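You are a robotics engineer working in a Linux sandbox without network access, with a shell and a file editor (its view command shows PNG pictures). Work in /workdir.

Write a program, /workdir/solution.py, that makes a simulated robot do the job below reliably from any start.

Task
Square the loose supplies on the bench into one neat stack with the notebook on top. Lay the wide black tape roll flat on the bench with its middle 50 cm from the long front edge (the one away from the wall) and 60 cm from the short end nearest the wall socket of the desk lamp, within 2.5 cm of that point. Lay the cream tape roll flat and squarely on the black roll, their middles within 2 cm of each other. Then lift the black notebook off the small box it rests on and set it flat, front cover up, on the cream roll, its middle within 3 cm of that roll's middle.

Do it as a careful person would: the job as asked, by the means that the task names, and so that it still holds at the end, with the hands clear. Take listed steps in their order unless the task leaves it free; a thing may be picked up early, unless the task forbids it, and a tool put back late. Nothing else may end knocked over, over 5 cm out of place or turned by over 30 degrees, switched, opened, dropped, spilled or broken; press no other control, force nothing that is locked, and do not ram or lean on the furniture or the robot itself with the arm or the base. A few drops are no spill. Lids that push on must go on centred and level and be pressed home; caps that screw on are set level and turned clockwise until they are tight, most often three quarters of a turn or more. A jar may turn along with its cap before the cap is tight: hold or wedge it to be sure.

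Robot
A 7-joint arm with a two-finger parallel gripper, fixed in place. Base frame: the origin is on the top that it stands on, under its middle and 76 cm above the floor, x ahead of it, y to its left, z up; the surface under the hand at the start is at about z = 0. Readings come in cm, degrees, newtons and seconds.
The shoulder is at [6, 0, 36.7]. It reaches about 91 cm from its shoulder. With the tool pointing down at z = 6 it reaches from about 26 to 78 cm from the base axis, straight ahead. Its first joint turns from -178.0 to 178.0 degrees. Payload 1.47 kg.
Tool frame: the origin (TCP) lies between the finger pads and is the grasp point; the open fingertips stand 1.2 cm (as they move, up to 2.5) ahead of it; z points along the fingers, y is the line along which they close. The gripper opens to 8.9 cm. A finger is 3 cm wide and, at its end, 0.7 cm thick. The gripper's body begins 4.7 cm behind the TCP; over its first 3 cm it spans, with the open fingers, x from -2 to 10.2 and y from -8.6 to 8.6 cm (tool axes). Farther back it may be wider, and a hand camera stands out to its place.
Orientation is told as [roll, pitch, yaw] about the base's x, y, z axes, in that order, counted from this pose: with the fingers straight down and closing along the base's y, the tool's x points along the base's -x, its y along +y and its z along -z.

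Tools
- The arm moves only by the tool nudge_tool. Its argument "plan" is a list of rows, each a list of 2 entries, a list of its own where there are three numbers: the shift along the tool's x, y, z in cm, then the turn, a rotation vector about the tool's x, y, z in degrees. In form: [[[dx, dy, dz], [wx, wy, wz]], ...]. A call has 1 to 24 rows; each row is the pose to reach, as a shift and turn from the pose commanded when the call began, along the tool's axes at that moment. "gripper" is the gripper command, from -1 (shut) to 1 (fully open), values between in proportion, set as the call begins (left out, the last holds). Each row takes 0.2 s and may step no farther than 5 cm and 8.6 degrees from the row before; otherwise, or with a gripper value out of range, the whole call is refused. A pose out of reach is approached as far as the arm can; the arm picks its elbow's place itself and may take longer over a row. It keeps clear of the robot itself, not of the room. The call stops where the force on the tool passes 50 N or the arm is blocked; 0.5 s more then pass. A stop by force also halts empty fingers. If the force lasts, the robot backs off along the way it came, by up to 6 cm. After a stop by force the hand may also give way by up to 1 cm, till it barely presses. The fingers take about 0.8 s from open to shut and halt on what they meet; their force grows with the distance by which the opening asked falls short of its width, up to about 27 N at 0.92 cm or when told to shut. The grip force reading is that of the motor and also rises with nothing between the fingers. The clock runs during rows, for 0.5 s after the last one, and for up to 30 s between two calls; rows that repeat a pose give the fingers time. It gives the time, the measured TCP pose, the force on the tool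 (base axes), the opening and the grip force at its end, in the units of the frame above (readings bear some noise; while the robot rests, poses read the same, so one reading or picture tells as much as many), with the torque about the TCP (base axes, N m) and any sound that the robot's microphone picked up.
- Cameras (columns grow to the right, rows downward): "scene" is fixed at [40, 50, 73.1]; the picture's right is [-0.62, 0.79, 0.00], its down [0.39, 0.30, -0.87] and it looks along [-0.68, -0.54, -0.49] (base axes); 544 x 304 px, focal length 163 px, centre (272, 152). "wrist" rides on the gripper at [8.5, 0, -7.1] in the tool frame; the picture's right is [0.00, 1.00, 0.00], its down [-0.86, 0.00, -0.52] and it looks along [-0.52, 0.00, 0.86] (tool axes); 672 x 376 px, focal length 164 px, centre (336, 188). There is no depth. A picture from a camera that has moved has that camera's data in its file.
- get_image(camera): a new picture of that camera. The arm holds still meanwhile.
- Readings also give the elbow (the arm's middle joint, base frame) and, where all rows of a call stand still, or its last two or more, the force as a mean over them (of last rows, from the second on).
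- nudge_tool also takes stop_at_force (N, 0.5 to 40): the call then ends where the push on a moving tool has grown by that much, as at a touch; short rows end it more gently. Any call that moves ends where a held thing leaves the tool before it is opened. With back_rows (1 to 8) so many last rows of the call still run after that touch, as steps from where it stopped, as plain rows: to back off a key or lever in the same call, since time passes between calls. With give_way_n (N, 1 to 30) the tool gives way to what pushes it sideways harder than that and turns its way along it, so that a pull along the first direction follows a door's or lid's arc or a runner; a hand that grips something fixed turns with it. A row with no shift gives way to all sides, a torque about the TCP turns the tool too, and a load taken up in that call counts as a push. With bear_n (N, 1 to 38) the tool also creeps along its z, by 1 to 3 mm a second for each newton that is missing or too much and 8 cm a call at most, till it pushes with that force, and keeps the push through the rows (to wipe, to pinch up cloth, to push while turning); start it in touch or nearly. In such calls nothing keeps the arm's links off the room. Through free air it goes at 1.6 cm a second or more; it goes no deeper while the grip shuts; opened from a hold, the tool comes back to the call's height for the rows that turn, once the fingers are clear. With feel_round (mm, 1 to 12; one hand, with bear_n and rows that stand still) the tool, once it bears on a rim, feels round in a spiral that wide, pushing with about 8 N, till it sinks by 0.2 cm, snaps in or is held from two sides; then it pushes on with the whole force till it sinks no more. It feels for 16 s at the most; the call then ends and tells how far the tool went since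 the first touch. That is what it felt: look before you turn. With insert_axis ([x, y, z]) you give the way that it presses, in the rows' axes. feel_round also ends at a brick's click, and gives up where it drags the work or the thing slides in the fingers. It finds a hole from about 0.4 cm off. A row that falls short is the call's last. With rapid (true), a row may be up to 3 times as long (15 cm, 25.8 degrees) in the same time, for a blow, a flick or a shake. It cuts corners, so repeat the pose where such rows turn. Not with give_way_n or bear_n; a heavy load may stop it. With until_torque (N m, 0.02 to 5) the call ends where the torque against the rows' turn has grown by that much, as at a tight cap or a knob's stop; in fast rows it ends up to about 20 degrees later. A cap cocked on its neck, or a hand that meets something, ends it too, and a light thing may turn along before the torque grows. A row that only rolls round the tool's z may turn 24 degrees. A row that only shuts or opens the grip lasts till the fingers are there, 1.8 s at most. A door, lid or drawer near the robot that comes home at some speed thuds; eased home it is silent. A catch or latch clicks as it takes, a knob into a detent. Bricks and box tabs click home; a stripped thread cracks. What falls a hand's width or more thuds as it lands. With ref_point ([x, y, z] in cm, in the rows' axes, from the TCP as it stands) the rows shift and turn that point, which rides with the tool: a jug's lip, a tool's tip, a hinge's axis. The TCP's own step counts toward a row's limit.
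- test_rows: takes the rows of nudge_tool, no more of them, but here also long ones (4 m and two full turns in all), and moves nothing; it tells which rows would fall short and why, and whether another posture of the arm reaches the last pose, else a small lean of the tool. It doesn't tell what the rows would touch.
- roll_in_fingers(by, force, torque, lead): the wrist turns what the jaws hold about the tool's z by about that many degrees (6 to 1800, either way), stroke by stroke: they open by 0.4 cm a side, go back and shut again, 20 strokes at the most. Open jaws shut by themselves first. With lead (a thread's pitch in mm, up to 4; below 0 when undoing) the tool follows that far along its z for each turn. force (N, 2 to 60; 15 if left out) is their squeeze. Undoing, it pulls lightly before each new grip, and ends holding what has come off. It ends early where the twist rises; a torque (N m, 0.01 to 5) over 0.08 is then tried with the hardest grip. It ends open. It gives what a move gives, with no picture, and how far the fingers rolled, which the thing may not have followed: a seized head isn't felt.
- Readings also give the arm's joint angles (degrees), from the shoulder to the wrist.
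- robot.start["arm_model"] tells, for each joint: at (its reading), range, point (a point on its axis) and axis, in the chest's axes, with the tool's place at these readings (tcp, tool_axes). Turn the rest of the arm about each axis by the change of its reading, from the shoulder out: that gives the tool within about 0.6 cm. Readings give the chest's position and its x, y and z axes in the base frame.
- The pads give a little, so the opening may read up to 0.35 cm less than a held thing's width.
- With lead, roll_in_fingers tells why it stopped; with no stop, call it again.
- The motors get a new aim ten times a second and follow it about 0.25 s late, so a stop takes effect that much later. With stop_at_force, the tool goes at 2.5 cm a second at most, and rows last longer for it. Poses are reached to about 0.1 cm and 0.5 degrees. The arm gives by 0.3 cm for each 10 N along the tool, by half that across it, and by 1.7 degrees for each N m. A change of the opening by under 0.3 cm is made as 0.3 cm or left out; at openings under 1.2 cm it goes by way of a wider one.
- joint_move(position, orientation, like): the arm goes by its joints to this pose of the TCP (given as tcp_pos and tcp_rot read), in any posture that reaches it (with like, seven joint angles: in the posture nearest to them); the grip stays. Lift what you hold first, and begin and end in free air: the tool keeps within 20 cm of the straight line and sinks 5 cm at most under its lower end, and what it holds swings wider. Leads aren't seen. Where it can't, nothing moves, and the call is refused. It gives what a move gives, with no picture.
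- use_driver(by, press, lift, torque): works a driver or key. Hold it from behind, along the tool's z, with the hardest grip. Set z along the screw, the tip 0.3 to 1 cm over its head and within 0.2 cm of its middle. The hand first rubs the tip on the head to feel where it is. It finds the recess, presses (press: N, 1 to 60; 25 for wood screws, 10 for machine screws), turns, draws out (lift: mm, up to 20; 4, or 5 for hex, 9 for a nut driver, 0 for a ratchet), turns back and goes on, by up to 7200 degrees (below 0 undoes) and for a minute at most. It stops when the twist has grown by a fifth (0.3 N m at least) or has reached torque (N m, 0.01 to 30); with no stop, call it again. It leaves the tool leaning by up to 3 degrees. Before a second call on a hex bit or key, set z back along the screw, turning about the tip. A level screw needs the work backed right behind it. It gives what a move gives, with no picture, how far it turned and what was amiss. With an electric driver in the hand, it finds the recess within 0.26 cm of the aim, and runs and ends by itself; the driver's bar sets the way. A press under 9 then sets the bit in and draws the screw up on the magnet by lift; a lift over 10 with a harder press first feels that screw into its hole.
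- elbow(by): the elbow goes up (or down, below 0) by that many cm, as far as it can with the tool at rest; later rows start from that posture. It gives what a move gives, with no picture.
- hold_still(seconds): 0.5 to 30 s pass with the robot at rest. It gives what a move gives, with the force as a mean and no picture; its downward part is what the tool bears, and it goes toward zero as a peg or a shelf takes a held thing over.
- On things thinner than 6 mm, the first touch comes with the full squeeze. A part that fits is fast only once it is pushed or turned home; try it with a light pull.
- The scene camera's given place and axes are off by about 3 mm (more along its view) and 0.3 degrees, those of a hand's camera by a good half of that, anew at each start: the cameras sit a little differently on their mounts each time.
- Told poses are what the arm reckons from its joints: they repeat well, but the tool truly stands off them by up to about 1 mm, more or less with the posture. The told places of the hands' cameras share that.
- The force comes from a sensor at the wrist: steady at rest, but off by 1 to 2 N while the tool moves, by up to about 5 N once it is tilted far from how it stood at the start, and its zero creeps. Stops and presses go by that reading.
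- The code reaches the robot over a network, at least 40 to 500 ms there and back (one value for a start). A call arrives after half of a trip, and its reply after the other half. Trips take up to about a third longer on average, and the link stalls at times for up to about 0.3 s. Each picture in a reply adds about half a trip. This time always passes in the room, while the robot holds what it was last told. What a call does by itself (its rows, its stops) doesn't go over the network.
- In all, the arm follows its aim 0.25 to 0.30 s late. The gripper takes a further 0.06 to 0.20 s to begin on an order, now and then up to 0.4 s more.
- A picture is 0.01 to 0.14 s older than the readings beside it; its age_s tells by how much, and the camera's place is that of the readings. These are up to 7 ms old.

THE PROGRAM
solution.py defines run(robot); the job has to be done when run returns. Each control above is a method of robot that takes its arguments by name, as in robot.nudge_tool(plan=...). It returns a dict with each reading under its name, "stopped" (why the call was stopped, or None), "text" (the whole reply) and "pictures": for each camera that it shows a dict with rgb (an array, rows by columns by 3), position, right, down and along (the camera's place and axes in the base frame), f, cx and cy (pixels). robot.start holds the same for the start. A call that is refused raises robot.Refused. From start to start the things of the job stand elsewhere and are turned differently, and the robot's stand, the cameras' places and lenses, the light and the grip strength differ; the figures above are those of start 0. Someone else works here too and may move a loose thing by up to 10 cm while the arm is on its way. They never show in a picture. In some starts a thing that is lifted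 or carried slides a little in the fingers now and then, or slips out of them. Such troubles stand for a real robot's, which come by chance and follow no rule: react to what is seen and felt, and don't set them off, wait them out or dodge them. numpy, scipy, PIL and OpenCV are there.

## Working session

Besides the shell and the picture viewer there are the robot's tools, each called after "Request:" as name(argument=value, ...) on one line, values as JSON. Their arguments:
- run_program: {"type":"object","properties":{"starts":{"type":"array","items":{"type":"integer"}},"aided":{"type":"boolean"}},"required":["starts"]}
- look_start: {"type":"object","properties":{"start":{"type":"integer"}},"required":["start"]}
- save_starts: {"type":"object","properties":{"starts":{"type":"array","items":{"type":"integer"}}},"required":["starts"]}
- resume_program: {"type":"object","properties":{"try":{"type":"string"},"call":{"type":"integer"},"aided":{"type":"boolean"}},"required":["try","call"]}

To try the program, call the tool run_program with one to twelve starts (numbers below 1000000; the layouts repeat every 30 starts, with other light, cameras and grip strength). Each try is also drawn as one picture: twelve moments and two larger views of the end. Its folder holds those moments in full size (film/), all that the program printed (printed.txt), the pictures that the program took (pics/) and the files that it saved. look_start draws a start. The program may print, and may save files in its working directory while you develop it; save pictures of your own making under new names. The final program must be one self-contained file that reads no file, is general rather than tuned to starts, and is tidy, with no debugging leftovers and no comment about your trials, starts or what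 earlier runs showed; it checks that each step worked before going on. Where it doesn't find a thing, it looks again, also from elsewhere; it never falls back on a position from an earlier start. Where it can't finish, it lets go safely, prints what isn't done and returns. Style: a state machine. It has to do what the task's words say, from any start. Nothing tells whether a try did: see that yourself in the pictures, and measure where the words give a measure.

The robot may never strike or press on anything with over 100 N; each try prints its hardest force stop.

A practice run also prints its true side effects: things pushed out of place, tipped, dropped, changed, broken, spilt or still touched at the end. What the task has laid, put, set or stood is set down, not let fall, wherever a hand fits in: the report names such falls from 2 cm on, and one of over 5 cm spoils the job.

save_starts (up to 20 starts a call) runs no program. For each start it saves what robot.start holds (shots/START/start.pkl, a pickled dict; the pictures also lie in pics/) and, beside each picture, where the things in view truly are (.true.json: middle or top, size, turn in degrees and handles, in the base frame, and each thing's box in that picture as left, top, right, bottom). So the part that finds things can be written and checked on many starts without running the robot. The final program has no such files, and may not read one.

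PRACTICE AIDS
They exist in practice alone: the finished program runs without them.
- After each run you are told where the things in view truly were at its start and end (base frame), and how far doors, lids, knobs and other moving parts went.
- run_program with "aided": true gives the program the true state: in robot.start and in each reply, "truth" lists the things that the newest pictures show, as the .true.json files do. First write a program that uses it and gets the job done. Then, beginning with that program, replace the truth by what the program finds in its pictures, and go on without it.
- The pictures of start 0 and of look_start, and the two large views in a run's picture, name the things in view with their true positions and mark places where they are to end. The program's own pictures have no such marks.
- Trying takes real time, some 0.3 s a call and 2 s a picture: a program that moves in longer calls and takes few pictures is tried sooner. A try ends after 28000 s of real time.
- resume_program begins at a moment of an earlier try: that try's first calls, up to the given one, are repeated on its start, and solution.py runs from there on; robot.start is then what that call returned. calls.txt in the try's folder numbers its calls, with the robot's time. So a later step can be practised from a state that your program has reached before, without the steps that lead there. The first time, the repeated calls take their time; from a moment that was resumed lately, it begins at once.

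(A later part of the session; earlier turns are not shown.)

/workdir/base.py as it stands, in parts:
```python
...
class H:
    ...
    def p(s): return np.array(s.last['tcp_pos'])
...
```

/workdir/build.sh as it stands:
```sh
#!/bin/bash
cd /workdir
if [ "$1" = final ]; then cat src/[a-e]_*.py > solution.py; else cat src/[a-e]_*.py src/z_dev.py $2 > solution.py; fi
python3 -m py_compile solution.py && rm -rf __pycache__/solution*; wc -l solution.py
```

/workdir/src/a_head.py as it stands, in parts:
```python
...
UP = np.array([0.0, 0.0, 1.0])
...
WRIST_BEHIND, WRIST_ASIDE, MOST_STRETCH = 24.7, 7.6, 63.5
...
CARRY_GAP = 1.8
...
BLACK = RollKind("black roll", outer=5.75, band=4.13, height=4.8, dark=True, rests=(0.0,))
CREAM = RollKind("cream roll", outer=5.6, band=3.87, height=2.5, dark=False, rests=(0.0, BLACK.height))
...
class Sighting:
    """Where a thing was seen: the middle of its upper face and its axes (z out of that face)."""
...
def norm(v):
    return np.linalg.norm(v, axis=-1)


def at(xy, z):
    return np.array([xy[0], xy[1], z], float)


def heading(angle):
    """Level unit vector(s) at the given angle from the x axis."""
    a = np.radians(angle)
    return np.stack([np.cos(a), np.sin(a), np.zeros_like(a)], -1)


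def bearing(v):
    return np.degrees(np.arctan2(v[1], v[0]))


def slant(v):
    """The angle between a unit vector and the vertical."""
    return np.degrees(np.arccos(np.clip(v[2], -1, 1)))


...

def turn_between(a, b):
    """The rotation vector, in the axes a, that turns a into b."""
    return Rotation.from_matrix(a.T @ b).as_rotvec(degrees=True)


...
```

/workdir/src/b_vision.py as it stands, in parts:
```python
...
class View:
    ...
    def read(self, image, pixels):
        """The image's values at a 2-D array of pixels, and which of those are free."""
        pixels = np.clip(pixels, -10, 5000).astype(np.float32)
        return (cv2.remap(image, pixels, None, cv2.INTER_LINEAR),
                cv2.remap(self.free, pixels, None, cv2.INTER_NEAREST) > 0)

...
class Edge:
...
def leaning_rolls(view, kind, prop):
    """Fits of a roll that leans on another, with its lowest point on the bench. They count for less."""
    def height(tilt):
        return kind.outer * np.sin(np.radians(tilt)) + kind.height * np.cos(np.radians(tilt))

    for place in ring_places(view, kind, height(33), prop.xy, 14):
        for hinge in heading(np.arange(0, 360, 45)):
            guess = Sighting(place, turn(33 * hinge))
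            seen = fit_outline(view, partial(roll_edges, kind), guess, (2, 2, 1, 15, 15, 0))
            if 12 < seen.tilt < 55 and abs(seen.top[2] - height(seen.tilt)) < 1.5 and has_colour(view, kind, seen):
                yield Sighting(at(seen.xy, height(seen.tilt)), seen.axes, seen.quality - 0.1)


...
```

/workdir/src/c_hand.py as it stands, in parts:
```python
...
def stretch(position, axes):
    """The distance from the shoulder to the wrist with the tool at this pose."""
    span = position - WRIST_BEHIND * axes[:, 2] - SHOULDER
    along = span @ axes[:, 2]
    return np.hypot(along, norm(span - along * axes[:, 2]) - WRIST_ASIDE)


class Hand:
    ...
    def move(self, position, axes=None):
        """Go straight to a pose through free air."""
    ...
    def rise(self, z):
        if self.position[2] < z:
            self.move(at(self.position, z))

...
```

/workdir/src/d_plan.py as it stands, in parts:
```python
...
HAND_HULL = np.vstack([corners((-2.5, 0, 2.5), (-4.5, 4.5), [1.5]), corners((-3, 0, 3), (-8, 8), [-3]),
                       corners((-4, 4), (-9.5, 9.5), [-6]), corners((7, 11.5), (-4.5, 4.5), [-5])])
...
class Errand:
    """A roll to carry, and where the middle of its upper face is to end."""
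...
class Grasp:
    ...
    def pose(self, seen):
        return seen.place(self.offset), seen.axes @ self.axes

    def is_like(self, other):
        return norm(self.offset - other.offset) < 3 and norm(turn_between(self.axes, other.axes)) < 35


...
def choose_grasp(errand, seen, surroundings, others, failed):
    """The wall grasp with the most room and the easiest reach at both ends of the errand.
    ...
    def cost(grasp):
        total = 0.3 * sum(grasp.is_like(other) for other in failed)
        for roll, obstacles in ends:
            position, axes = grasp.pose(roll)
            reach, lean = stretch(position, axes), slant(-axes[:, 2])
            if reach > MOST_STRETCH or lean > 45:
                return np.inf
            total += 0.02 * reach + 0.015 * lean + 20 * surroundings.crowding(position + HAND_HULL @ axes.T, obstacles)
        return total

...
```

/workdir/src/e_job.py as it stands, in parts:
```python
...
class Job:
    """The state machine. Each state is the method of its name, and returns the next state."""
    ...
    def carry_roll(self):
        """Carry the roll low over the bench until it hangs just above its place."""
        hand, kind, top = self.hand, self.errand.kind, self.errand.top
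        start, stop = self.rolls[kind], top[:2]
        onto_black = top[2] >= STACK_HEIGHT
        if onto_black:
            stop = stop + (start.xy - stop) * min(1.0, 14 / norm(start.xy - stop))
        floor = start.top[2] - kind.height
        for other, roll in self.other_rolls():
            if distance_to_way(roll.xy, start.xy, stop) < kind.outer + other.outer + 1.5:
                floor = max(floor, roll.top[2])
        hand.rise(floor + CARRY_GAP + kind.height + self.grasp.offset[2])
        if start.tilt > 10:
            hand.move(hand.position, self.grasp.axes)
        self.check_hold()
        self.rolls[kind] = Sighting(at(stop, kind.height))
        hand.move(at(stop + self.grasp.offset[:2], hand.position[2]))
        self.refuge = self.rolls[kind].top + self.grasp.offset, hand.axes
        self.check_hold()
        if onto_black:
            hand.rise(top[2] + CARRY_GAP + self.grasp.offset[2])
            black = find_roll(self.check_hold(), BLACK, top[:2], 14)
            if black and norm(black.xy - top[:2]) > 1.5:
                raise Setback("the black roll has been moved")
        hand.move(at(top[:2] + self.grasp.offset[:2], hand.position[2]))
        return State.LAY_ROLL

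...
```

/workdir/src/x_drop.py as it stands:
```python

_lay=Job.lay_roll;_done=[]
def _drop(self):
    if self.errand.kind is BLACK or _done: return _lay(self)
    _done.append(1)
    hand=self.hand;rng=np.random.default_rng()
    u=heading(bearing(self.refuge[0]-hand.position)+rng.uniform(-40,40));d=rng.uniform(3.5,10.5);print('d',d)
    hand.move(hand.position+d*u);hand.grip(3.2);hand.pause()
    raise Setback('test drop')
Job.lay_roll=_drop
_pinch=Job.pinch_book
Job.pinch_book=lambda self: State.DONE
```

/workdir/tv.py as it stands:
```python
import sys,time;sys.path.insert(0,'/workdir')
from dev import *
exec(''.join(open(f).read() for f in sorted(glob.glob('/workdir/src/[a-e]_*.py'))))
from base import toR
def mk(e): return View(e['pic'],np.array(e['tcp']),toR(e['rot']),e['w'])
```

Request:
run_program(starts=[62,68,69,70,71,72,73,74], aided=true)

```text
start 62: the program ran to its end; ended at 163 s after 116 calls; force stops 0; side effects: none; picture: runs/013_start62/film.png
truly, at the start (base frame, cm): duct tape middle [55.3, -12.3, 2.4], turned 169.0 degrees; lab bench top [-10.0, -27.5, 0.0], turned -90.0 degrees; masking tape middle [60.0, -40.0, 1.3], turned -90.0 degrees; notebook middle [10.0, -30.0, 7.4], turned -90.0 degrees; cube bin middle [83.0, -26.0, 6.3], turned 180.0 degrees
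truly, at the end (base frame, cm): duct tape middle [40.3, -34.5, 2.4], turned 174.0 degrees; lab bench top [-10.0, -27.5, 0.0], turned -90.0 degrees; masking tape middle [40.2, -34.7, 6.1], turned -71.0 degrees; notebook middle [10.0, -30.0, 7.4], turned -90.0 degrees; ballast pot middle [-8.0, -45.0, 4.3], turned 180.0 degrees; cap middle [-7.0, -59.0, 12.9], turned 180.0 degrees; bench scale middle [-14.0, -24.0, 0.9], turned 180.0 degrees; lab beaker middle [-18.5, -44.0, 4.8], turned 180.0 degrees; lab bottle middle [-7.0, -59.0, 6.8], turned 180.0 degrees; bench scale tare button middle [-19.5, -15.4, 1.9], slid to -0.0 (shut 0.0, open 0.2); dial middle [-23.0, -61.0, 4.8], turned to 0.0 degrees (shut 0.0, open 355.0)
truly, parts that move: bench scale tare button slides from 0 (shut) to 2 (open) mm: -0 at the start, -0 to -0 on the way, -0 at the end; dial turns from 0 (shut) to 355 (open) degrees: 0 at the start, 0 to 0 on the way, 0 at the end
d 6.638873713737557
LAY_ROLL: test drop
CARRY_ROLL: the thing slipped out of the fingers
The stack is made.
25 steps 162.5 s goal [40.4, -34.63]

start 68: the program ran to its end; ended at 174 s after 106 calls; force stops 0; side effects: none; picture: runs/013_start68/film.png
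truly, at the start (base frame, cm): duct tape middle [59.5, -14.3, 2.4], turned -25.0 degrees; masking tape middle [62.6, -44.9, 1.3], turned 89.0 degrees; notebook middle [15.0, -30.0, 7.4], turned -90.0 degrees; spares box middle [15.0, -30.0, 3.0], turned 0.0 degrees; ballast pot middle [-3.0, -45.0, 4.3], turned 180.0 degrees; cap middle [-2.0, -59.0, 12.9], turned 180.0 degrees; lab bottle middle [-2.0, -59.0, 6.8], turned 180.0 degrees
truly, at the end (base frame, cm): duct tape middle [44.4, -35.4, 2.4], turned -28.0 degrees; lab bench top [-5.0, -27.5, 0.0], turned -90.0 degrees; masking tape middle [44.2, -35.2, 6.1], turned 104.0 degrees; notebook middle [15.0, -30.0, 7.4], turned -90.0 degrees; spares box middle [15.0, -30.0, 3.0], turned 0.0 degrees; ballast pot middle [-3.0, -45.0, 4.3], turned 180.0 degrees; cap middle [-2.0, -59.0, 12.9], turned 180.0 degrees; bench scale middle [-9.0, -24.0, 0.9], turned 180.0 degrees; lab beaker middle [-13.5, -44.0, 4.8], turned 180.0 degrees; lab bottle middle [-2.0, -59.0, 6.8], turned 180.0 degrees; bench scale tare button middle [-14.5, -15.4, 1.9], slid to -0.0 (shut 0.0, open 0.2)
truly, parts that move: dial turns from 0 (shut) to 355 (open) degrees: 0 at the start, 0 to 0 on the way, 0 at the end; bench scale tare button slides from 0 (shut) to 2 (open) mm: -0 at the start, -0 to -0 on the way, -0 at the end
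d 9.60516632875181
LAY_ROLL: test drop
The stack is made.
22 steps 173.0 s goal [44.35, -35.3]

start 69: the program ran to its end; ended at 158 s after 105 calls; force stops 0; side effects: none; picture: runs/013_start69/film.png
truly, at the start (base frame, cm): duct tape middle [57.6, -17.5, 2.4], turned 176.0 degrees; lab bench top [-10.0, -27.5, 0.0], turned -90.0 degrees; masking tape middle [60.0, -40.0, 1.3], turned -90.0 degrees; notebook middle [10.0, -30.0, 7.4], turned -90.0 degrees; spares box middle [10.0, -30.0, 3.0], turned 0.0 degrees; cap middle [-7.0, -59.0, 12.9], turned 180.0 degrees; ballast pot middle [-8.0, -45.0, 4.3], turned 180.0 degrees; lab bottle middle [-7.0, -59.0, 6.8], turned 180.0 degrees; bench scale middle [-14.0, -24.0, 0.9], turned 180.0 degrees
truly, at the end (base frame, cm): duct tape middle [40.6, -35.3, 2.4], turned 174.0 degrees; lab bench top [-10.0, -27.5, 0.0], turned -90.0 degrees; masking tape middle [40.5, -34.9, 6.1], turned -79.0 degrees; notebook middle [10.0, -30.0, 7.4], turned -90.0 degrees; spares box middle [10.0, -30.0, 3.0], turned 0.0 degrees; ballast pot middle [-8.0, -45.0, 4.3], turned 180.0 degrees; cap middle [-7.0, -59.0, 12.9], turned 180.0 degrees; bench scale middle [-14.0, -24.0, 0.9], turned 180.0 degrees; lab beaker middle [-18.5, -44.0, 4.8], turned 180.0 degrees; lab bottle middle [-7.0, -59.0, 6.8], turned 180.0 degrees; bench scale tare button middle [-19.5, -15.4, 1.9], slid to -0.0 (shut 0.0, open 0.2); dial middle [-23.0, -61.0, 4.8], turned to 0.0 degrees (shut 0.0, open 355.0)
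truly, parts that move: dial turns from 0 (shut) to 355 (open) degrees: 0 at the start, 0 to 0 on the way, 0 at the end; bench scale tare button slides from 0 (shut) to 2 (open) mm: -0 at the start, -0 to -0 on the way, -0 at the end
d 8.753300544024999
LAY_ROLL: test drop
The stack is made.
22 steps 157.3 s goal [40.47, -35.5]

start 70: the program ran to its end; ended at 147 s after 103 calls; force stops 0; side effects: none; picture: runs/013_start70/film.png
truly, at the start (base frame, cm): duct tape middle [58.2, -23.0, 2.4], turned 126.0 degrees; lab bench top [-5.0, -27.5, 0.0], turned -90.0 degrees; masking tape middle [65.0, -40.0, 1.3], turned -90.0 degrees; notebook middle [15.0, -30.0, 7.4], turned -90.0 degrees
truly, at the end (base frame, cm): duct tape middle [44.5, -35.0, 2.4], turned 127.0 degrees; lab bench top [-5.0, -27.5, 0.0], turned -90.0 degrees; masking tape middle [44.3, -35.1, 6.1], turned -74.0 degrees; notebook middle [15.0, -30.0, 7.4], turned -90.0 degrees; ballast pot middle [-3.0, -45.0, 4.3], turned 180.0 degrees; cap middle [-2.0, -59.0, 12.9], turned 180.0 degrees; bench scale middle [-9.0, -24.0, 0.9], turned -180.0 degrees; lab beaker middle [-13.5, -44.0, 4.8], turned -180.0 degrees; lab bottle middle [-2.0, -59.0, 6.8], turned 180.0 degrees; bench scale tare button middle [-14.5, -15.4, 1.9], slid to -0.0 (shut 0.0, open 0.2); dial middle [-18.0, -61.0, 4.8], turned to 0.0 degrees (shut 0.0, open 355.0)
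truly, parts that move: bench scale tare button slides from 0 (shut) to 2 (open) mm: -0 at the start, -0 to -0 on the way, -0 at the end; dial turns from 0 (shut) to 355 (open) degrees: 0 at the start, 0 to 0 on the way, 0 at the end
d 9.165073744552954
LAY_ROLL: test drop
The stack is made.
21 steps 146.6 s goal [44.69, -34.92]

start 71: the program ran to its end; ended at 109 s after 80 calls; force stops 0; side effects: none; picture: runs/013_start71/film.png
truly, at the start (base frame, cm): duct tape middle [66.5, -8.5, 2.4], turned -148.0 degrees; lab bench top [0.0, -27.5, 0.0], turned -90.0 degrees; masking tape middle [70.0, -40.0, 1.3], turned -90.0 degrees; notebook middle [20.0, -30.0, 7.4], turned -90.0 degrees; spares box middle [20.0, -30.0, 3.0], turned 0.0 degrees; ballast pot middle [2.0, -45.0, 4.3], turned 180.0 degrees; cap middle [3.0, -59.0, 12.9], turned 180.0 degrees; bench scale middle [-4.0, -24.0, 0.9], turned 180.0 degrees; lab bottle middle [3.0, -59.0, 6.8], turned 180.0 degrees
truly, at the end (base frame, cm): duct tape middle [49.3, -35.2, 2.4], turned -149.0 degrees; lab bench top [0.0, -27.5, 0.0], turned -90.0 degrees; masking tape middle [49.4, -35.8, 6.1], turned -91.0 degrees; notebook middle [20.0, -30.0, 7.4], turned -90.0 degrees; spares box middle [20.0, -30.0, 3.0], turned 0.0 degrees; ballast pot middle [2.0, -45.0, 4.3], turned 180.0 degrees; bench scale middle [-4.0, -24.0, 0.9], turned 180.0 degrees; lab bottle middle [3.0, -59.0, 6.8], turned 180.0 degrees; lab beaker middle [-8.5, -44.0, 4.8], turned 180.0 degrees; bench scale tare button middle [-9.5, -15.4, 1.9], slid to -0.0 (shut 0.0, open 0.2); dial middle [-13.0, -61.0, 4.8], turned to 0.0 degrees (shut 0.0, open 355.0)
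truly, parts that move: dial turns from 0 (shut) to 355 (open) degrees: 0 at the start, 0 to 0 on the way, 0 at the end; bench scale tare button slides from 0 (shut) to 2 (open) mm: -0 at the start, -0 to -0 on the way, -0 at the end
d 10.300155310371181
LAY_ROLL: test drop
The stack is made.
17 steps 109.1 s goal [49.47, -35.12]

start 72: the program ran to its end; ended at 199 s after 127 calls; force stops 0; side effects: none; picture: runs/013_start72/film.png
truly, at the start (base frame, cm): duct tape middle [65.0, -20.0, 2.4], turned -90.0 degrees; lab bench top [0.0, -27.5, 0.0], turned -90.0 degrees; masking tape middle [66.7, -47.8, 1.3], turned -5.0 degrees; notebook middle [20.0, -30.0, 7.4], turned -90.0 degrees; ballast pot middle [2.0, -45.0, 4.3], turned 180.0 degrees; cap middle [3.0, -59.0, 12.9], turned 180.0 degrees; lab bottle middle [3.0, -59.0, 6.8], turned 180.0 degrees; bench scale middle [-4.0, -24.0, 0.9], turned 180.0 degrees
truly, at the end (base frame, cm): duct tape middle [49.3, -34.9, 2.4], turned -90.0 degrees; lab bench top [0.0, -27.5, 0.0], turned -90.0 degrees; masking tape middle [49.4, -34.9, 6.1], turned 41.0 degrees; notebook middle [20.0, -30.0, 7.4], turned -90.0 degrees; ballast pot middle [2.0, -45.0, 4.3], turned 180.0 degrees; cap middle [3.0, -59.0, 12.9], turned 180.0 degrees; bench scale middle [-4.0, -24.0, 0.9], turned 180.0 degrees; lab bottle middle [3.0, -59.0, 6.8], turned 180.0 degrees; lab beaker middle [-8.5, -44.0, 4.8], turned 180.0 degrees; bench scale tare button middle [-9.5, -15.4, 1.9], slid to -0.0 (shut 0.0, open 0.2)
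truly, parts that move: bench scale tare button slides from 0 (shut) to 2 (open) mm: -0 at the start, -0 to -0 on the way, -0 at the end; dial turns from 0 (shut) to 355 (open) degrees: 0 at the start, 0 to 0 on the way, 0 at the end
d 6.691553614367912
LAY_ROLL: test drop
GRASP_ROLL: the hand did not get to its aim (it fell short)
CARRY_ROLL: the thing slipped out of the fingers
GRASP_ROLL: the hand did not get to its aim (it fell short)
The stack is made.
31 steps 198.5 s goal [49.54, -34.96]

start 73: the program ran to its end; ended at 155 s after 103 calls; force stops 0; side effects: none; picture: runs/013_start73/film.png
truly, at the start (base frame, cm): duct tape middle [61.3, -14.8, 2.4], turned 75.0 degrees; masking tape middle [65.0, -40.0, 1.3], turned -90.0 degrees; notebook middle [15.0, -30.0, 7.4], turned -90.0 degrees
truly, at the end (base frame, cm): duct tape middle [44.9, -34.8, 2.4], turned 75.0 degrees; lab bench top [-5.0, -27.5, 0.0], turned -90.0 degrees; masking tape middle [44.8, -35.0, 6.1], turned -87.0 degrees; notebook middle [15.0, -30.0, 7.4], turned -90.0 degrees; spares box middle [15.0, -30.0, 3.0], turned 0.0 degrees; ballast pot middle [-3.0, -45.0, 4.3], turned 180.0 degrees; cap middle [-2.0, -59.0, 12.9], turned 180.0 degrees; bench scale middle [-9.0, -24.0, 0.9], turned 180.0 degrees; lab beaker middle [-13.5, -44.0, 4.8], turned 180.0 degrees; lab bottle middle [-2.0, -59.0, 6.8], turned 180.0 degrees; bench scale tare button middle [-14.5, -15.4, 1.9], slid to -0.0 (shut 0.0, open 0.2); dial middle [-18.0, -61.0, 4.8], turned to 0.0 degrees (shut 0.0, open 355.0)
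truly, parts that move: bench scale tare button slides from 0 (shut) to 2 (open) mm: -0 at the start, -0 to -0 on the way, -0 at the end; dial turns from 0 (shut) to 355 (open) degrees: 0 at the start, 0 to 0 on the way, 0 at the end
d 3.5787471183926995
LAY_ROLL: test drop
The stack is made.
22 steps 154.8 s goal [45.11, -34.9]

start 74: the program ran to its end; ended at 158 s after 101 calls; force stops 0; side effects: none; picture: runs/013_start74/film.png
truly, at the start (base frame, cm): duct tape middle [60.4, -8.9, 2.4], turned -130.0 degrees; lab bench top [-5.0, -27.5, 0.0], turned -90.0 degrees; masking tape middle [65.0, -40.0, 1.3], turned -90.0 degrees; notebook middle [15.0, -30.0, 7.4], turned -90.0 degrees
truly, at the end (base frame, cm): duct tape middle [44.7, -35.0, 2.4], turned -133.0 degrees; lab bench top [-5.0, -27.5, 0.0], turned -90.0 degrees; masking tape middle [44.5, -34.9, 6.1], turned -75.0 degrees; notebook middle [15.0, -30.1, 7.4], turned -90.0 degrees; ballast pot middle [-3.0, -45.0, 4.3], turned 180.0 degrees; cap middle [-2.0, -59.0, 12.9], turned 180.0 degrees; bench scale middle [-9.0, -24.0, 0.9], turned 180.0 degrees; lab beaker middle [-13.5, -44.0, 4.8], turned 180.0 degrees; lab bottle middle [-2.0, -59.0, 6.8], turned 180.0 degrees; bench scale tare button middle [-14.5, -15.4, 1.9], slid to -0.0 (shut 0.0, open 0.2); dial middle [-18.0, -61.0, 4.8], turned to 0.0 degrees (shut 0.0, open 355.0)
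truly, parts that move: bench scale tare button slides from 0 (shut) to 2 (open) mm: -0 at the start, -0 to -0 on the way, -0 at the end; dial turns from 0 (shut) to 355 (open) degrees: 0 at the start, 0 to 0 on the way, 0 at the end
d 5.619946077555284
LAY_ROLL: test drop
The stack is made.
21 steps 157.8 s goal [44.72, -35.07]
```

```bash
cd /workdir && for s in 62 72; do echo == $s; awk '/test drop/{f=1} f' runs/013_start$s/trace.txt | grep -B9 -A6 -E '!!.*(slipped|short)' | cut -c1-190 | sed 's/T \[[^]]*\]//; s/N\[.*//' ; done
```

```text
== 62
  57 nudge  83.0 [52.7, -38.5, 9.5] [-1.0, -4.0, 141.0] F [0.3, 0.4, 0.6]  w 8.87 q -15 52 -32 88 32 54 -20  
  58 nudge  84.6 [52.7, -38.4, 9.4] [-1.0, -4.0, 141.0] F [0.3, 0.5, 0.3]  w 5.0 q -15 52 -32 88 32 54 -20  
  59 pic#14 B[40.3, -34.5, 2.4]y174t0 C[47.5, -40.2, 3.9]y-88t32 
     find_roll cream roll ([48.51, -41.17, 5.3], 'yaw', 5.8, 'tilt', 35.7, 'q', 0.84)
  60 nudge  86.2 [52.6, -38.6, 10.1] [-8.0, -5.0, 148.0] F [0.6, 0.6, 0.2]  w 5.0 q -22 52 -28 83 34 60 -29  
  61 nudge {'stop_at_force': 5} 88.4 [50.8, -37.4, 6.9] [-9.0, -5.0, 148.0] F [0.2, 0.4, 0.1]  w 5.0 q -20 52 -28 90 37 55 -32  
  62 nudge  90.0 [50.8, -37.4, 6.9] [-9.0, -5.0, 148.0] F [0.2, -0.2, 1.8]  w 1.87 q -20 52 -28 90 37 55 -32  
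CARRY_ROLL
  63 nudge  91.2 [50.8, -37.3, 9.8] [-9.0, -5.0, 148.0] F [0.5, 0.3, 0.1]  w 0.0 q -19 48 -29 90 35 57 -31 stopped in row 2: the held thing left the too 
  !! Setback('the thing slipped out of the fingers')
LET_GO
  64 hold_  92.2 [50.8, -37.3, 9.8] [-9.0, -5.0, 148.0] F [0.4, 0.1, 0.1]  w 0.0 q -19 48 -29 90 35 57 -31  
  65 nudge  93.8 [50.8, -37.3, 9.7] [-9.0, -5.0, 148.0] F [0.4, 0.3, 0.2]  w 4.96 q -19 48 -29 90 35 57 -31  
  66 nudge  94.8 [50.8, -37.2, 15.8] [-9.0, -5.0, 148.0] F [0.3, 0.1, 0.1]  w 4.96 q -18 42 -31 90 32 63 -29  
  67 nudge  95.6 [50.8, -37.2, 18.0] [-9.0, -5.0, 148.0] F [0.0, 0.4, 0.1]  w 4.96 q -18 40 -32 90 30 65 -28  
CHECK_ROLLS
== 72
  52 nudge  80.7 [55.0, -33.8, 18.0] [0.0, 20.0, 180.0] F [0.3, -0.2, -0.4]  w 3.19 q -22 27 -15 112 38 30 -66  
CHECK_ROLLS
  53 nudge  82.4 [56.0, -39.3, 19.5] [-0.0, 15.0, 142.0] F [-0.5, -0.1, -0.3]  w 3.19 q -11 35 -31 101 30 35 -19  
  54 nudge  84.2 [55.9, -39.3, 19.5] [0.0, 15.0, 142.0] F [-0.2, -0.2, -0.2]  w 8.88 q -11 35 -31 101 30 35 -19  
  55 pic#13 B[49.3, -34.9, 2.4]y-90t0 C[55.2, -37.4, 4.7]y22t42 
     find_roll cream roll ([56.27, -37.75, 5.57], 'yaw', -9.8, 'tilt', 41.2, 'q', 0.88)
GRASP_ROLL
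  56 nudge  86.9 [59.5, -34.7, 18.0] [-4.0, -18.0, 165.0] F [0.1, -0.5, 0.0]  w 8.88 q -27 72 -22 27 18 101 -22  
  57 nudge  88.2 [59.5, -34.5, 18.0] [-5.0, -18.0, 166.0] F [-0.1, 0.1, 0.1]  w 8.88 q -29 73 -18 24 16 102 -21  
  !! Setback('the hand did not get to its aim (it fell short)')
LET_GO
  58 hold_  89.4 [59.5, -34.5, 18.0] [-5.0, -18.0, 166.0] F [0.1, -0.4, 0.3]  w 8.88 q -28 73 -18 24 16 102 -21  
CHECK_ROLLS
  59 nudge  91.5 [51.3, -33.8, 22.5] [0.0, 15.0, 143.0] F [0.3, -0.3, -0.2]  w 8.88 q -11 18 -27 119 15 30 -10  
  60 nudge  92.4 [51.1, -34.0, 22.5] [0.0, 15.0, 143.0] F [0.1, 0.2, -0.2]  w 8.88 q -11 18 -27 119 15 30 -10  
  61 pic#14 B[49.3, -34.9, 2.4]y-90t0 C[55.2, -37.4, 4.7]y22t42 
--
  63 nudge  97.4 [61.4, -34.6, 8.2] [14.0, -0.0, 142.0] F [0.3, -0.4, -0.4]  w 8.88 q -12 60 -24 72 9 54 6  
  64 nudge  99.1 [61.4, -34.6, 8.3] [14.0, -0.0, 142.0] F [0.3, -0.5, -0.4]  w 4.99 q -12 60 -24 72 9 54 6  
  65 pic#15 B[49.3, -34.9, 2.4]y-90t0 C[55.2, -37.4, 4.7]y22t42 
     find_roll cream roll ([56.45, -37.82, 5.62], 'yaw', 15.6, 'tilt', 42.3, 'q', 0.87)
  66 nudge  101.3 [60.7, -34.6, 9.8] [-4.0, -2.0, 156.0] F [0.0, -0.3, -0.2]  w 4.99 q -25 54 -12 74 17 56 -18  
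  67 nudge {'stop_at_force': 5} 103.6 [58.2, -33.5, 7.0] [-4.0, -2.0, 156.0] F [0.0, -0.3, 0.5]  w 4.99 q -25 52 -12 84 17 49 -20  
  68 nudge  105.3 [58.3, -33.5, 7.0] [-4.0, -2.0, 156.0] F [0.5, 0.0, 0.5]  w 1.97 q -25 52 -12 84 17 49 -20  
CARRY_ROLL
  69 nudge  107.0 [58.3, -33.5, 9.7] [-4.0, -2.0, 156.0] F [0.1, 0.0, -0.4]  w 0.0 q -24 49 -13 84 16 52 -19 stopped in row 2: the held thing left the too 
  !! Setback('the thing slipped out of the fingers')
LET_GO
  70 hold_  108.2 [58.3, -33.5, 9.7] [-4.0, -2.0, 156.0] F [0.0, -0.1, -0.1]  w 0.0 q -24 49 -13 84 16 52 -19  
  71 nudge  109.9 [58.3, -33.5, 9.7] [-4.0, -2.0, 156.0] F [0.2, -0.3, -0.4]  w 4.99 q -24 49 -13 84 16 52 -19  
  72 nudge  111.2 [58.3, -33.6, 15.7] [-4.0, -2.0, 156.0] F [0.3, -0.3, -0.2]  w 4.99 q -24 43 -14 83 15 58 -18  
  73 nudge  112.4 [58.3, -33.5, 18.1] [-4.0, -2.0, 156.0] F [0.4, -0.3, 0.0]  w 4.99 q -24 41 -14 83 14 60 -18  
CHECK_ROLLS
  74 nudge  114.5 [51.4, -34.1, 22.5] [-0.0, 15.0, 143.0] F [0.3, 0.1, -0.6]  w 4.99 q -17 18 -21 118 12 30 -9  
  75 nudge  116.0 [51.4, -34.1, 22.5] [-0.0, 15.0, 143.0] F [0.2, 0.5, -0.3]  w 8.88 q -17 18 -21 118 12 30 -9  
  76 pic#16 B[49.3, -34.9, 2.4]y-90t0 C[57.0, -37.6, 4.1]y35t35 
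     find_roll cream roll ([57.92, -37.72, 5.22], 'yaw', 14.4, 'tilt', 34.2, 'q', 0.87)
GRASP_ROLL
  77 nudge  120.7 [55.8, -37.5, 18.4] [-30.0, -11.0, -98.0] F [0.2, 0.1, 0.3]  w 8.88 q -27 75 -8 23 -14 106 -110  
  78 nudge  121.7 [55.9, -37.5, 18.3] [-30.0, -11.0, -95.0] F [0.7, -0.3, 0.1]  w 8.88 q -26 74 -11 25 -11 105 -113  
  !! Setback('the hand did not get to its aim (it fell short)')
LET_GO
  79 hold_  122.8 [56.0, -37.5, 18.3] [-30.0, -11.0, -95.0] F [0.4, 0.1, 0.4]  w 8.88 q -26 74 -11 25 -11 105 -113  
CHECK_ROLLS
  80 nudge  126.8 [52.7, -34.0, 22.2] [-0.0, 15.0, 144.0] F [0.2, -0.5, -0.4]  w 8.88 q -5 22 -33 116 22 32 -16  
  81 pic#17 B[49.3, -34.9, 2.4]y-90t0 C[57.0, -37.6, 4.1]y35t35 
     find_roll cream roll ([57.93, -37.75, 5.25], 'yaw', -2.1, 'tilt', 34.9, 'q', 0.89)
```

```bash
cd /workdir && cat > ed.py <<'E'
def sub(p,*pairs):
    s=open(p).read()
    for a,b in pairs:
        assert s.count(a)==1,(p,a,s.count(a))
        s=s.replace(a,b)
    open(p,'w').write(s)
E
python3 - <<'E'
from ed import sub
sub('src/a_head.py',('''def turn_between(a, b):''','''def tipped(normal):
    """The smallest turn that tips the vertical onto this unit vector."""
    return Rotation.align_vectors([normal], [UP])[0].as_matrix()


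def turn_between(a, b):'''))
sub('src/b_vision.py',('yield Sighting(at(seen.xy, height(seen.tilt)), seen.axes, seen.quality - 0.1)','yield Sighting(at(seen.xy, height(seen.tilt)), tipped(seen.axes[:, 2]), seen.quality - 0.1)'))
sub('src/d_plan.py',('''        total = 0.3 * sum(grasp.is_like(other) for other in failed)
''','''        total = 0.02 * slant(-grasp.axes[:, 2]) + 0.3 * sum(grasp.is_like(other) for other in failed)
'''),
('''            reach, lean = stretch(position, axes), slant(-axes[:, 2])
            if reach > MOST_STRETCH or lean > 45:
                return np.inf
            total += 0.02 * reach + 0.015 * lean + 20 * surroundings.crowding(position + HAND_HULL @ axes.T, obstacles)
''','''            reach = max(stretch(position + above * roll.axes[:, 2], axes) for above in (0, 6))
            lean = slant(-axes[:, 2])
            if reach > MOST_STRETCH or lean > 45:
                return np.inf
            total += 0.02 * reach + 0.005 * lean + 20 * surroundings.crowding(position + HAND_HULL @ axes.T, obstacles)
'''))
sub('src/e_job.py',('''        hand.rise(floor + CARRY_GAP + kind.height + self.grasp.offset[2])
        if start.tilt > 10:
            hand.move(hand.position, self.grasp.axes)
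''','''        if start.tilt > 10:
            hand.move(hand.position + 2 * start.axes[:, 2])
        hand.rise(floor + CARRY_GAP + kind.height + self.grasp.offset[2])
        if start.tilt > 10:
            hand.move(hand.position, self.grasp.axes)
'''))
E
cat > t_tg.py <<'E'
from tv import *
class S:
    def crowding(s,points,rolls=()):
        blocked=points[:,2]<0
        for kind,roll in rolls:
            local=(points-roll.top)@roll.axes;blocked|=(norm(local[:,:2])<kind.outer+.5)&(local[:,2]<1)
        return blocked.mean()
for gx in (35,50):
  for a in (-60,-30,0,30,90):
    u=heading(a);n=u*np.sin(np.radians(37))+UP*np.cos(np.radians(37));B=Sighting(np.array([gx,-35,4.8]))
    seen=Sighting(at(B.xy+8.3*u[:2],5.35),tipped(n))
    g=choose_grasp(Errand(CREAM,np.array([gx,-17,2.5])),seen,S(),[(BLACK,B)],[]);p,ax=g.pose(seen)
    print(gx,a,'rel',round(slant(-g.axes[:,2])),'abs',round(slant(-ax[:,2])),'where',round((bearing(g.offset)-a+180)%360-180),'z',p[2].round(1),'low',(p+HAND_HULL@ax.T)[:,2].min().round(1),round(stretch(p,ax)))
E
python3 t_tg.py; grep -h -A3 '^GRASP_ROLL' runs/0{09,10}*/trace.txt | grep nudge | awk '{print $7,$8}' | tr -d '[],' | awk '{print int($2+0.5)}' | sort -n | uniq -c
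```

```text
35 -60 rel 0 abs 37 where -165 z 8.3 low 4.1 59
35 -30 rel 0 abs 37 where -180 z 8.4 low 4.5 58
35 0 rel 0 abs 37 where 150 z 8.0 low 3.7 53
35 30 rel 0 abs 37 where 135 z 7.6 low 3.4 44
35 90 rel 0 abs 37 where 75 z 4.9 low 1.5 23
50 -60 rel 30 abs 33 where 157 z 8.6 low 4.6 59
50 -30 rel 30 abs 11 where -112 z 7.0 low 4.6 60
50 0 rel 20 abs 31 where -155 z 8.5 low 4.8 60
50 30 rel 0 abs 37 where 135 z 7.6 low 3.4 57
50 90 rel 0 abs 37 where 75 z 4.9 low 1.5 36
    156 0
      6 10
      3 30
```

```bash
cd /workdir && sed -i 's/rng.uniform(3.5,10.5)/rng.uniform(6,9)/' src/x_drop.py && ./build.sh dev src/x_drop.py
```

```text
1124 solution.py
```

Request:
run_program(starts=[62,72,71,102,75,76], aided=true)

```text
start 62: the program ran to its end; ended at 143 s after 103 calls; force stops 0; side effects: none; picture: runs/014_start62/film.png
truly, at the start (base frame, cm): duct tape middle [55.3, -12.3, 2.4], turned 169.0 degrees; lab bench top [-10.0, -27.5, 0.0], turned -90.0 degrees; masking tape middle [60.0, -40.0, 1.3], turned -90.0 degrees; notebook middle [10.0, -30.0, 7.4], turned -90.0 degrees; cube bin middle [83.0, -26.0, 6.3], turned 180.0 degrees
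truly, at the end (base frame, cm): duct tape middle [40.3, -34.4, 2.4], turned 174.0 degrees; lab bench top [-10.0, -27.5, 0.0], turned -90.0 degrees; masking tape middle [40.2, -34.7, 6.1], turned -70.0 degrees; notebook middle [10.0, -30.0, 7.4], turned -90.0 degrees; ballast pot middle [-8.0, -45.0, 4.3], turned 180.0 degrees; cap middle [-7.0, -59.0, 12.9], turned 180.0 degrees; bench scale middle [-14.0, -24.0, 0.9], turned 180.0 degrees; lab beaker middle [-18.5, -44.0, 4.8], turned 180.0 degrees; lab bottle middle [-7.0, -59.0, 6.8], turned 180.0 degrees; bench scale tare button middle [-19.5, -15.4, 1.9], slid to -0.0 (shut 0.0, open 0.2); dial middle [-23.0, -61.0, 4.8], turned to 0.0 degrees (shut 0.0, open 355.0)
truly, parts that move: dial turns from 0 (shut) to 355 (open) degrees: 0 at the start, 0 to 0 on the way, 0 at the end; bench scale tare button slides from 0 (shut) to 2 (open) mm: -0 at the start, -0 to -0 on the way, -0 at the end
d 8.008188615304414
LAY_ROLL: test drop
The stack is made.
21 steps 142.9 s goal [40.41, -34.59]

start 72: the program ran to its end; ended at 161 s after 102 calls; force stops 0; side effects: none; picture: runs/014_start72/film.png
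truly, at the start (base frame, cm): duct tape middle [65.0, -20.0, 2.4], turned -90.0 degrees; lab bench top [0.0, -27.5, 0.0], turned -90.0 degrees; masking tape middle [66.7, -47.8, 1.3], turned -5.0 degrees; notebook middle [20.0, -30.0, 7.4], turned -90.0 degrees; ballast pot middle [2.0, -45.0, 4.3], turned 180.0 degrees; cap middle [3.0, -59.0, 12.9], turned 180.0 degrees; lab bottle middle [3.0, -59.0, 6.8], turned 180.0 degrees; bench scale middle [-4.0, -24.0, 0.9], turned 180.0 degrees
truly, at the end (base frame, cm): duct tape middle [49.4, -35.0, 2.4], turned -98.0 degrees; lab bench top [0.0, -27.5, 0.0], turned -90.0 degrees; masking tape middle [49.4, -34.8, 6.1], turned 12.0 degrees; notebook middle [20.0, -30.0, 7.4], turned -90.0 degrees; ballast pot middle [2.0, -45.0, 4.3], turned 180.0 degrees; bench scale middle [-4.0, -24.0, 0.9], turned 180.0 degrees; lab bottle middle [3.0, -59.0, 6.8], turned 180.0 degrees; lab beaker middle [-8.5, -44.0, 4.8], turned 180.0 degrees; bench scale tare button middle [-9.5, -15.4, 1.9], slid to -0.0 (shut 0.0, open 0.2)
truly, parts that move: bench scale tare button slides from 0 (shut) to 2 (open) mm: -0 at the start, -0 to -0 on the way, -0 at the end; dial turns from 0 (shut) to 355 (open) degrees: 0 at the start, 0 to 0 on the way, 0 at the end
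d 6.5457581909769935
LAY_ROLL: test drop
The stack is made.
21 steps 160.8 s goal [49.48, -34.97]

start 71: the program ran to its end; ended at 143 s after 100 calls; force stops 0; side effects: none; picture: runs/014_start71/film.png
truly, at the start (base frame, cm): duct tape middle [66.5, -8.5, 2.4], turned -148.0 degrees; lab bench top [0.0, -27.5, 0.0], turned -90.0 degrees; masking tape middle [70.0, -40.0, 1.3], turned -90.0 degrees; notebook middle [20.0, -30.0, 7.4], turned -90.0 degrees; spares box middle [20.0, -30.0, 3.0], turned 0.0 degrees; ballast pot middle [2.0, -45.0, 4.3], turned 180.0 degrees; cap middle [3.0, -59.0, 12.9], turned 180.0 degrees; bench scale middle [-4.0, -24.0, 0.9], turned 180.0 degrees; lab bottle middle [3.0, -59.0, 6.8], turned 180.0 degrees
truly, at the end (base frame, cm): duct tape middle [49.3, -35.2, 2.4], turned -149.0 degrees; lab bench top [0.0, -27.5, 0.0], turned -90.0 degrees; masking tape middle [49.4, -35.1, 6.1], turned -78.0 degrees; notebook middle [20.0, -30.0, 7.4], turned -90.0 degrees; spares box middle [20.0, -30.0, 3.0], turned 0.0 degrees; ballast pot middle [2.0, -45.0, 4.3], turned 180.0 degrees; bench scale middle [-4.0, -24.0, 0.9], turned 180.0 degrees; lab bottle middle [3.0, -59.0, 6.8], turned 180.0 degrees; lab beaker middle [-8.5, -44.0, 4.8], turned 180.0 degrees; bench scale tare button middle [-9.5, -15.4, 1.9], slid to -0.0 (shut 0.0, open 0.2)
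truly, parts that move: bench scale tare button slides from 0 (shut) to 2 (open) mm: -0 at the start, -0 to -0 on the way, -0 at the end; dial turns from 0 (shut) to 355 (open) degrees: 0 at the start, 0 to 0 on the way, 0 at the end
d 7.015590652155574
LAY_ROLL: test drop
The stack is made.
21 steps 142.5 s goal [49.44, -35.08]

start 102: the program ran to its end; ended at 148 s after 103 calls; force stops 0; side effects: none; picture: runs/014_start102/film.png
truly, at the start (base frame, cm): duct tape middle [65.0, -20.0, 2.4], turned -90.0 degrees; lab bench top [0.0, -27.5, 0.0], turned -90.0 degrees; masking tape middle [66.7, -47.8, 1.3], turned -5.0 degrees; notebook middle [20.0, -30.0, 7.4], turned -90.0 degrees; spares box middle [20.0, -30.0, 3.0], turned 0.0 degrees; ballast pot middle [2.0, -45.0, 4.3], turned 180.0 degrees; cap middle [3.0, -59.0, 12.9], turned 180.0 degrees; bench scale middle [-4.0, -24.0, 0.9], turned 180.0 degrees; lab bottle middle [3.0, -59.0, 6.8], turned 180.0 degrees
truly, at the end (base frame, cm): duct tape middle [49.7, -34.7, 2.4], turned -89.0 degrees; lab bench top [0.0, -27.5, 0.0], turned -90.0 degrees; masking tape middle [49.6, -34.6, 6.1], turned 0.0 degrees; notebook middle [20.0, -30.0, 7.4], turned -90.0 degrees; spares box middle [20.0, -30.0, 3.0], turned 0.0 degrees; ballast pot middle [2.0, -45.0, 4.3], turned 180.0 degrees; bench scale middle [-4.0, -24.0, 0.9], turned 180.0 degrees; lab bottle middle [3.0, -59.0, 6.8], turned 180.0 degrees; lab beaker middle [-8.5, -44.0, 4.8], turned 180.0 degrees; bench scale tare button middle [-9.5, -15.4, 1.9], slid to -0.0 (shut 0.0, open 0.2)
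truly, parts that move: bench scale tare button slides from 0 (shut) to 2 (open) mm: -0 at the start, -0 to -0 on the way, -0 at the end; dial turns from 0 (shut) to 355 (open) degrees: 0 at the start, 0 to 0 on the way, 0 at the end
d 8.8224839514702
LAY_ROLL: test drop
The stack is made.
21 steps 147.5 s goal [49.82, -34.75]

start 75: the program ran to its end; ended at 238 s after 138 calls; force stops 0; side effects: none; picture: runs/014_start75/film.png
truly, at the start (base frame, cm): duct tape middle [59.1, -16.8, 2.4], turned -145.0 degrees; lab bench top [-5.0, -27.5, 0.0], turned -90.0 degrees; masking tape middle [65.0, -40.0, 1.3], turned -90.0 degrees; notebook middle [15.0, -30.0, 7.4], turned -90.0 degrees
truly, at the end (base frame, cm): duct tape middle [44.9, -35.0, 2.4], turned -145.0 degrees; lab bench top [-5.0, -27.5, 0.0], turned -90.0 degrees; masking tape middle [44.9, -35.2, 6.1], turned -102.0 degrees; notebook middle [15.0, -30.0, 7.4], turned -90.0 degrees; ballast pot middle [-3.0, -45.0, 4.3], turned 180.0 degrees; bench scale middle [-9.0, -24.0, 0.9], turned 180.0 degrees; lab beaker middle [-13.5, -44.0, 4.8], turned 180.0 degrees; lab bottle middle [-2.0, -59.0, 6.8], turned 180.0 degrees; bench scale tare button middle [-14.5, -15.4, 1.9], slid to -0.0 (shut 0.0, open 0.2)
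truly, parts that move: bench scale tare button slides from 0 (shut) to 2 (open) mm: -0 at the start, -0 to -0 on the way, -0 at the end; dial turns from 0 (shut) to 355 (open) degrees: 0 at the start, 0 to 0 on the way, 0 at the end
GRASP_ROLL: the fingers did not shut on the cream roll as they should
d 6.436950286961795
LAY_ROLL: test drop
CARRY_ROLL: the cream roll has slid in the fingers
The stack is made.
28 steps 236.8 s goal [45.16, -34.84]

start 76: the program ran to its end; ended at 188 s after 125 calls; force stops 0; side effects: none; picture: runs/014_start76/film.png
truly, at the start (base frame, cm): duct tape middle [61.2, -25.2, 2.4], turned -76.0 degrees; lab bench top [-5.0, -27.5, 0.0], turned -90.0 degrees; masking tape middle [65.0, -40.0, 1.3], turned -90.0 degrees; notebook middle [15.0, -30.0, 7.4], turned -90.0 degrees; cap middle [-2.0, -59.0, 12.9], turned 180.0 degrees; ballast pot middle [-3.0, -45.0, 4.3], turned 180.0 degrees; lab bottle middle [-2.0, -59.0, 6.8], turned 180.0 degrees; lab beaker middle [-13.5, -44.0, 4.8], turned 180.0 degrees; bench scale middle [-9.0, -24.0, 0.9], turned 180.0 degrees
truly, at the end (base frame, cm): duct tape middle [45.2, -34.6, 2.4], turned -75.0 degrees; lab bench top [-5.0, -27.5, 0.0], turned -90.0 degrees; masking tape middle [45.1, -34.6, 6.1], turned -87.0 degrees; notebook middle [15.0, -30.0, 7.4], turned -90.0 degrees; ballast pot middle [-3.0, -45.0, 4.3], turned 180.0 degrees; cap middle [-2.0, -59.0, 12.9], turned 180.0 degrees; bench scale middle [-9.0, -24.0, 0.9], turned 180.0 degrees; lab beaker middle [-13.5, -44.0, 4.8], turned 180.0 degrees; lab bottle middle [-2.0, -59.0, 6.8], turned 180.0 degrees; bench scale tare button middle [-14.5, -15.4, 1.9], slid to -0.0 (shut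 0.0, open 0.2); dial middle [-18.0, -61.0, 4.8], turned to 0.0 degrees (shut 0.0, open 355.0)
truly, parts that move: dial turns from 0 (shut) to 355 (open) degrees: 0 at the start, 0 to 0 on the way, 0 at the end; bench scale tare button slides from 0 (shut) to 2 (open) mm: -0 at the start, -0 to -0 on the way, -0 at the end
d 7.6107238124909316
LAY_ROLL: test drop
CARRY_ROLL: the cream roll has slid in the fingers
CARRY_ROLL: the cream roll has slid in the fingers
The stack is made.
25 steps 187.6 s goal [45.4, -34.66]
```

```bash
cd /workdir && for s in 75 76; do echo == $s; cat runs/014_start$s/trace.txt | grep -B8 -E '!!.*(slid|shut)' | cut -c1-170 | sed 's/T \[[^]]*\]//; s/N\[.*//; s/ q .*//' ; done; grep pic# runs/014_start75/trace.txt | cut -c1-75 | sed -n 8,14p
```

```text
== 75
  32 nudge  60.2 [61.8, -37.1, 18.0] [0.0, -0.0, -135.0] F [-0.1, -0.2, -0.2]  w 8.87
  33 nudge  61.8 [61.7, -36.8, 9.3] [0.0, 0.0, -135.0] F [-0.5, -0.1, 0.0]  w 8.87
  34 nudge  63.7 [61.7, -36.8, 9.3] [0.0, 0.0, -135.0] F [-0.1, 0.1, -0.1]  w 5.0
  35 pic#9 B[45.0, -35.0, 2.4]y-144t0 C[65.0, -40.0, 1.3]y-90t0 
     find_roll cream roll ([65.25, -39.82, 2.5], 'yaw', 0.0, 'tilt', 0.0, 'q', 0.98)
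  36 nudge  65.4 [61.9, -36.5, 9.3] [0.0, -0.0, -135.0] F [-0.2, 0.1, -0.1]  w 5.0
  37 nudge {'stop_at_force': 5} 68.9 [62.0, -36.4, 2.8] [0.0, -0.0, -135.0] F [-0.2, 0.1, 0.0]  w 5.0
  38 nudge  70.8 [62.0, -36.4, 2.8] [0.0, -0.0, -135.0] F [-0.2, 0.0, 0.0]  w 0.0
  !! Setback('the fingers did not shut on the cream roll as they should')
--
  76 nudge  130.2 [55.9, -36.7, 9.7] [-6.0, -14.0, 149.0] F [-0.2, 0.4, -0.1]  w 5.0
  77 nudge {'stop_at_force': 5} 132.7 [53.5, -35.2, 7.1] [-6.0, -14.0, 149.0] F [-0.3, 0.1, 0.3]  w 5.0
  78 nudge  134.6 [53.6, -35.2, 7.2] [-6.0, -14.0, 149.0] F [0.9, 0.2, 1.6]  w 1.89
CARRY_ROLL
  79 nudge  135.9 [54.6, -36.0, 8.5] [-6.0, -14.0, 149.0] F [-0.2, 0.3, -0.8]  w 1.89
  80 nudge  137.0 [54.6, -36.0, 9.8] [-6.0, -14.0, 149.0] F [-0.4, 0.3, -1.0]  w 1.89
  81 nudge  140.3 [54.7, -36.0, 10.0] [0.0, 30.0, 150.0] F [0.1, -0.5, -1.3]  w 1.89
  82 pic#18 B[44.9, -35.0, 2.4]y-145t0 C[52.9, -40.3, 7.9]y-105t10 
  !! Setback('the cream roll has slid in the fingers')
== 76
  61 nudge  90.8 [54.4, -38.6, 10.5] [-15.0, -9.0, 147.0] F [0.0, 0.2, -0.2]  w 4.99
  62 nudge {'stop_at_force': 5} 93.1 [52.7, -36.5, 7.7] [-15.0, -9.0, 147.0] F [0.0, 0.2, 0.0]  w 4.99
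  63 nudge  94.8 [52.7, -36.6, 7.7] [-15.0, -9.0, 147.0] F [0.3, 0.0, 0.0]  w 2.12
CARRY_ROLL
  64 nudge  95.9 [53.5, -37.6, 9.1] [-15.0, -9.0, 147.0] F [0.0, 0.2, -1.1]  w 2.12
  65 nudge  96.8 [53.5, -37.6, 9.8] [-15.0, -9.0, 147.0] F [0.2, 0.2, -1.3]  w 2.12
  66 nudge  99.8 [53.6, -37.6, 10.0] [0.0, 30.0, 150.0] F [0.4, -0.1, -1.1]  w 2.12
  67 pic#15 B[45.2, -34.6, 2.4]y-75t0 C[51.8, -41.9, 8.0]y-89t9 
  !! Setback('the cream roll has slid in the fingers')
--
  84 nudge  127.1 [53.4, -36.8, 7.6] [-14.0, -11.0, 148.0] F [0.2, 0.1, 0.1]  w 2.05
CARRY_ROLL
  85 nudge  128.2 [54.3, -37.9, 9.0] [-14.0, -11.0, 148.0] F [-0.2, 0.1, -0.9]  w 2.05
  86 nudge  129.1 [54.4, -37.9, 9.8] [-14.0, -11.0, 148.0] F [0.5, 0.6, -1.0]  w 2.05
  87 nudge  132.1 [54.3, -37.8, 9.8] [-0.0, 30.0, 150.0] F [-0.3, 0.3, -1.0]  w 2.05
  88 pic#18 B[45.2, -34.6, 2.4]y-75t0 C[52.5, -42.2, 7.7]y-88t7 
  89 nudge  136.7 [34.4, -17.7, 9.8] [0.0, 30.0, 150.0] F [-0.4, 0.4, -1.1]  w 2.05
  90 pic#19 B[45.2, -34.6, 2.4]y-75t0 C[32.7, -22.1, 7.6]y-88t7 
  !! Setback('the cream roll has slid in the fingers')
  29 pic#7 B[45.0, -35.0, 2.4]y-144t0 C[65.0, -40.0, 1.3]y-90t0 N[15.0, -30
  31 pic#8 B[45.0, -35.0, 2.4]y-144t0 C[65.0, -40.0, 1.3]y-90t0 N[15.0, -30
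  35 pic#9 B[45.0, -35.0, 2.4]y-144t0 C[65.0, -40.0, 1.3]y-90t0 N[15.0, -30
  45 pic#10 B[45.0, -35.0, 2.4]y-144t0 C[70.2, -43.1, 1.3]y-87t0 N[15.0, -3
  47 pic#11 B[45.0, -35.0, 2.4]y-144t0 C[70.2, -43.1, 1.3]y-87t0 N[15.0, -3
  51 pic#12 B[45.0, -35.0, 2.4]y-144t0 C[70.2, -43.1, 1.3]y-87t0 N[15.0, -3
  56 pic#13 B[45.0, -35.0, 2.4]y-144t0 C[70.0, -43.5, 3.0]y-90t0 N[15.0, -3
```

```bash
cd /workdir && cat > src/x_book.py <<'E'

_carry=Job.carry_book;_done=[]
def _off(self):
    if _done: return _carry(self)
    _done.append(1);rng=np.random.default_rng()
    true=self.rolls[CREAM];u=heading(rng.uniform(0,360))*rng.uniform(2.4,3.6);print('off',u.round(1))
    self.rolls[CREAM]=Sighting(true.top+u)
    try: return _carry(self)
    finally: self.rolls[CREAM]=true
Job.carry_book=_off
E
./build.sh dev src/x_book.py
```

```text
1122 solution.py
```

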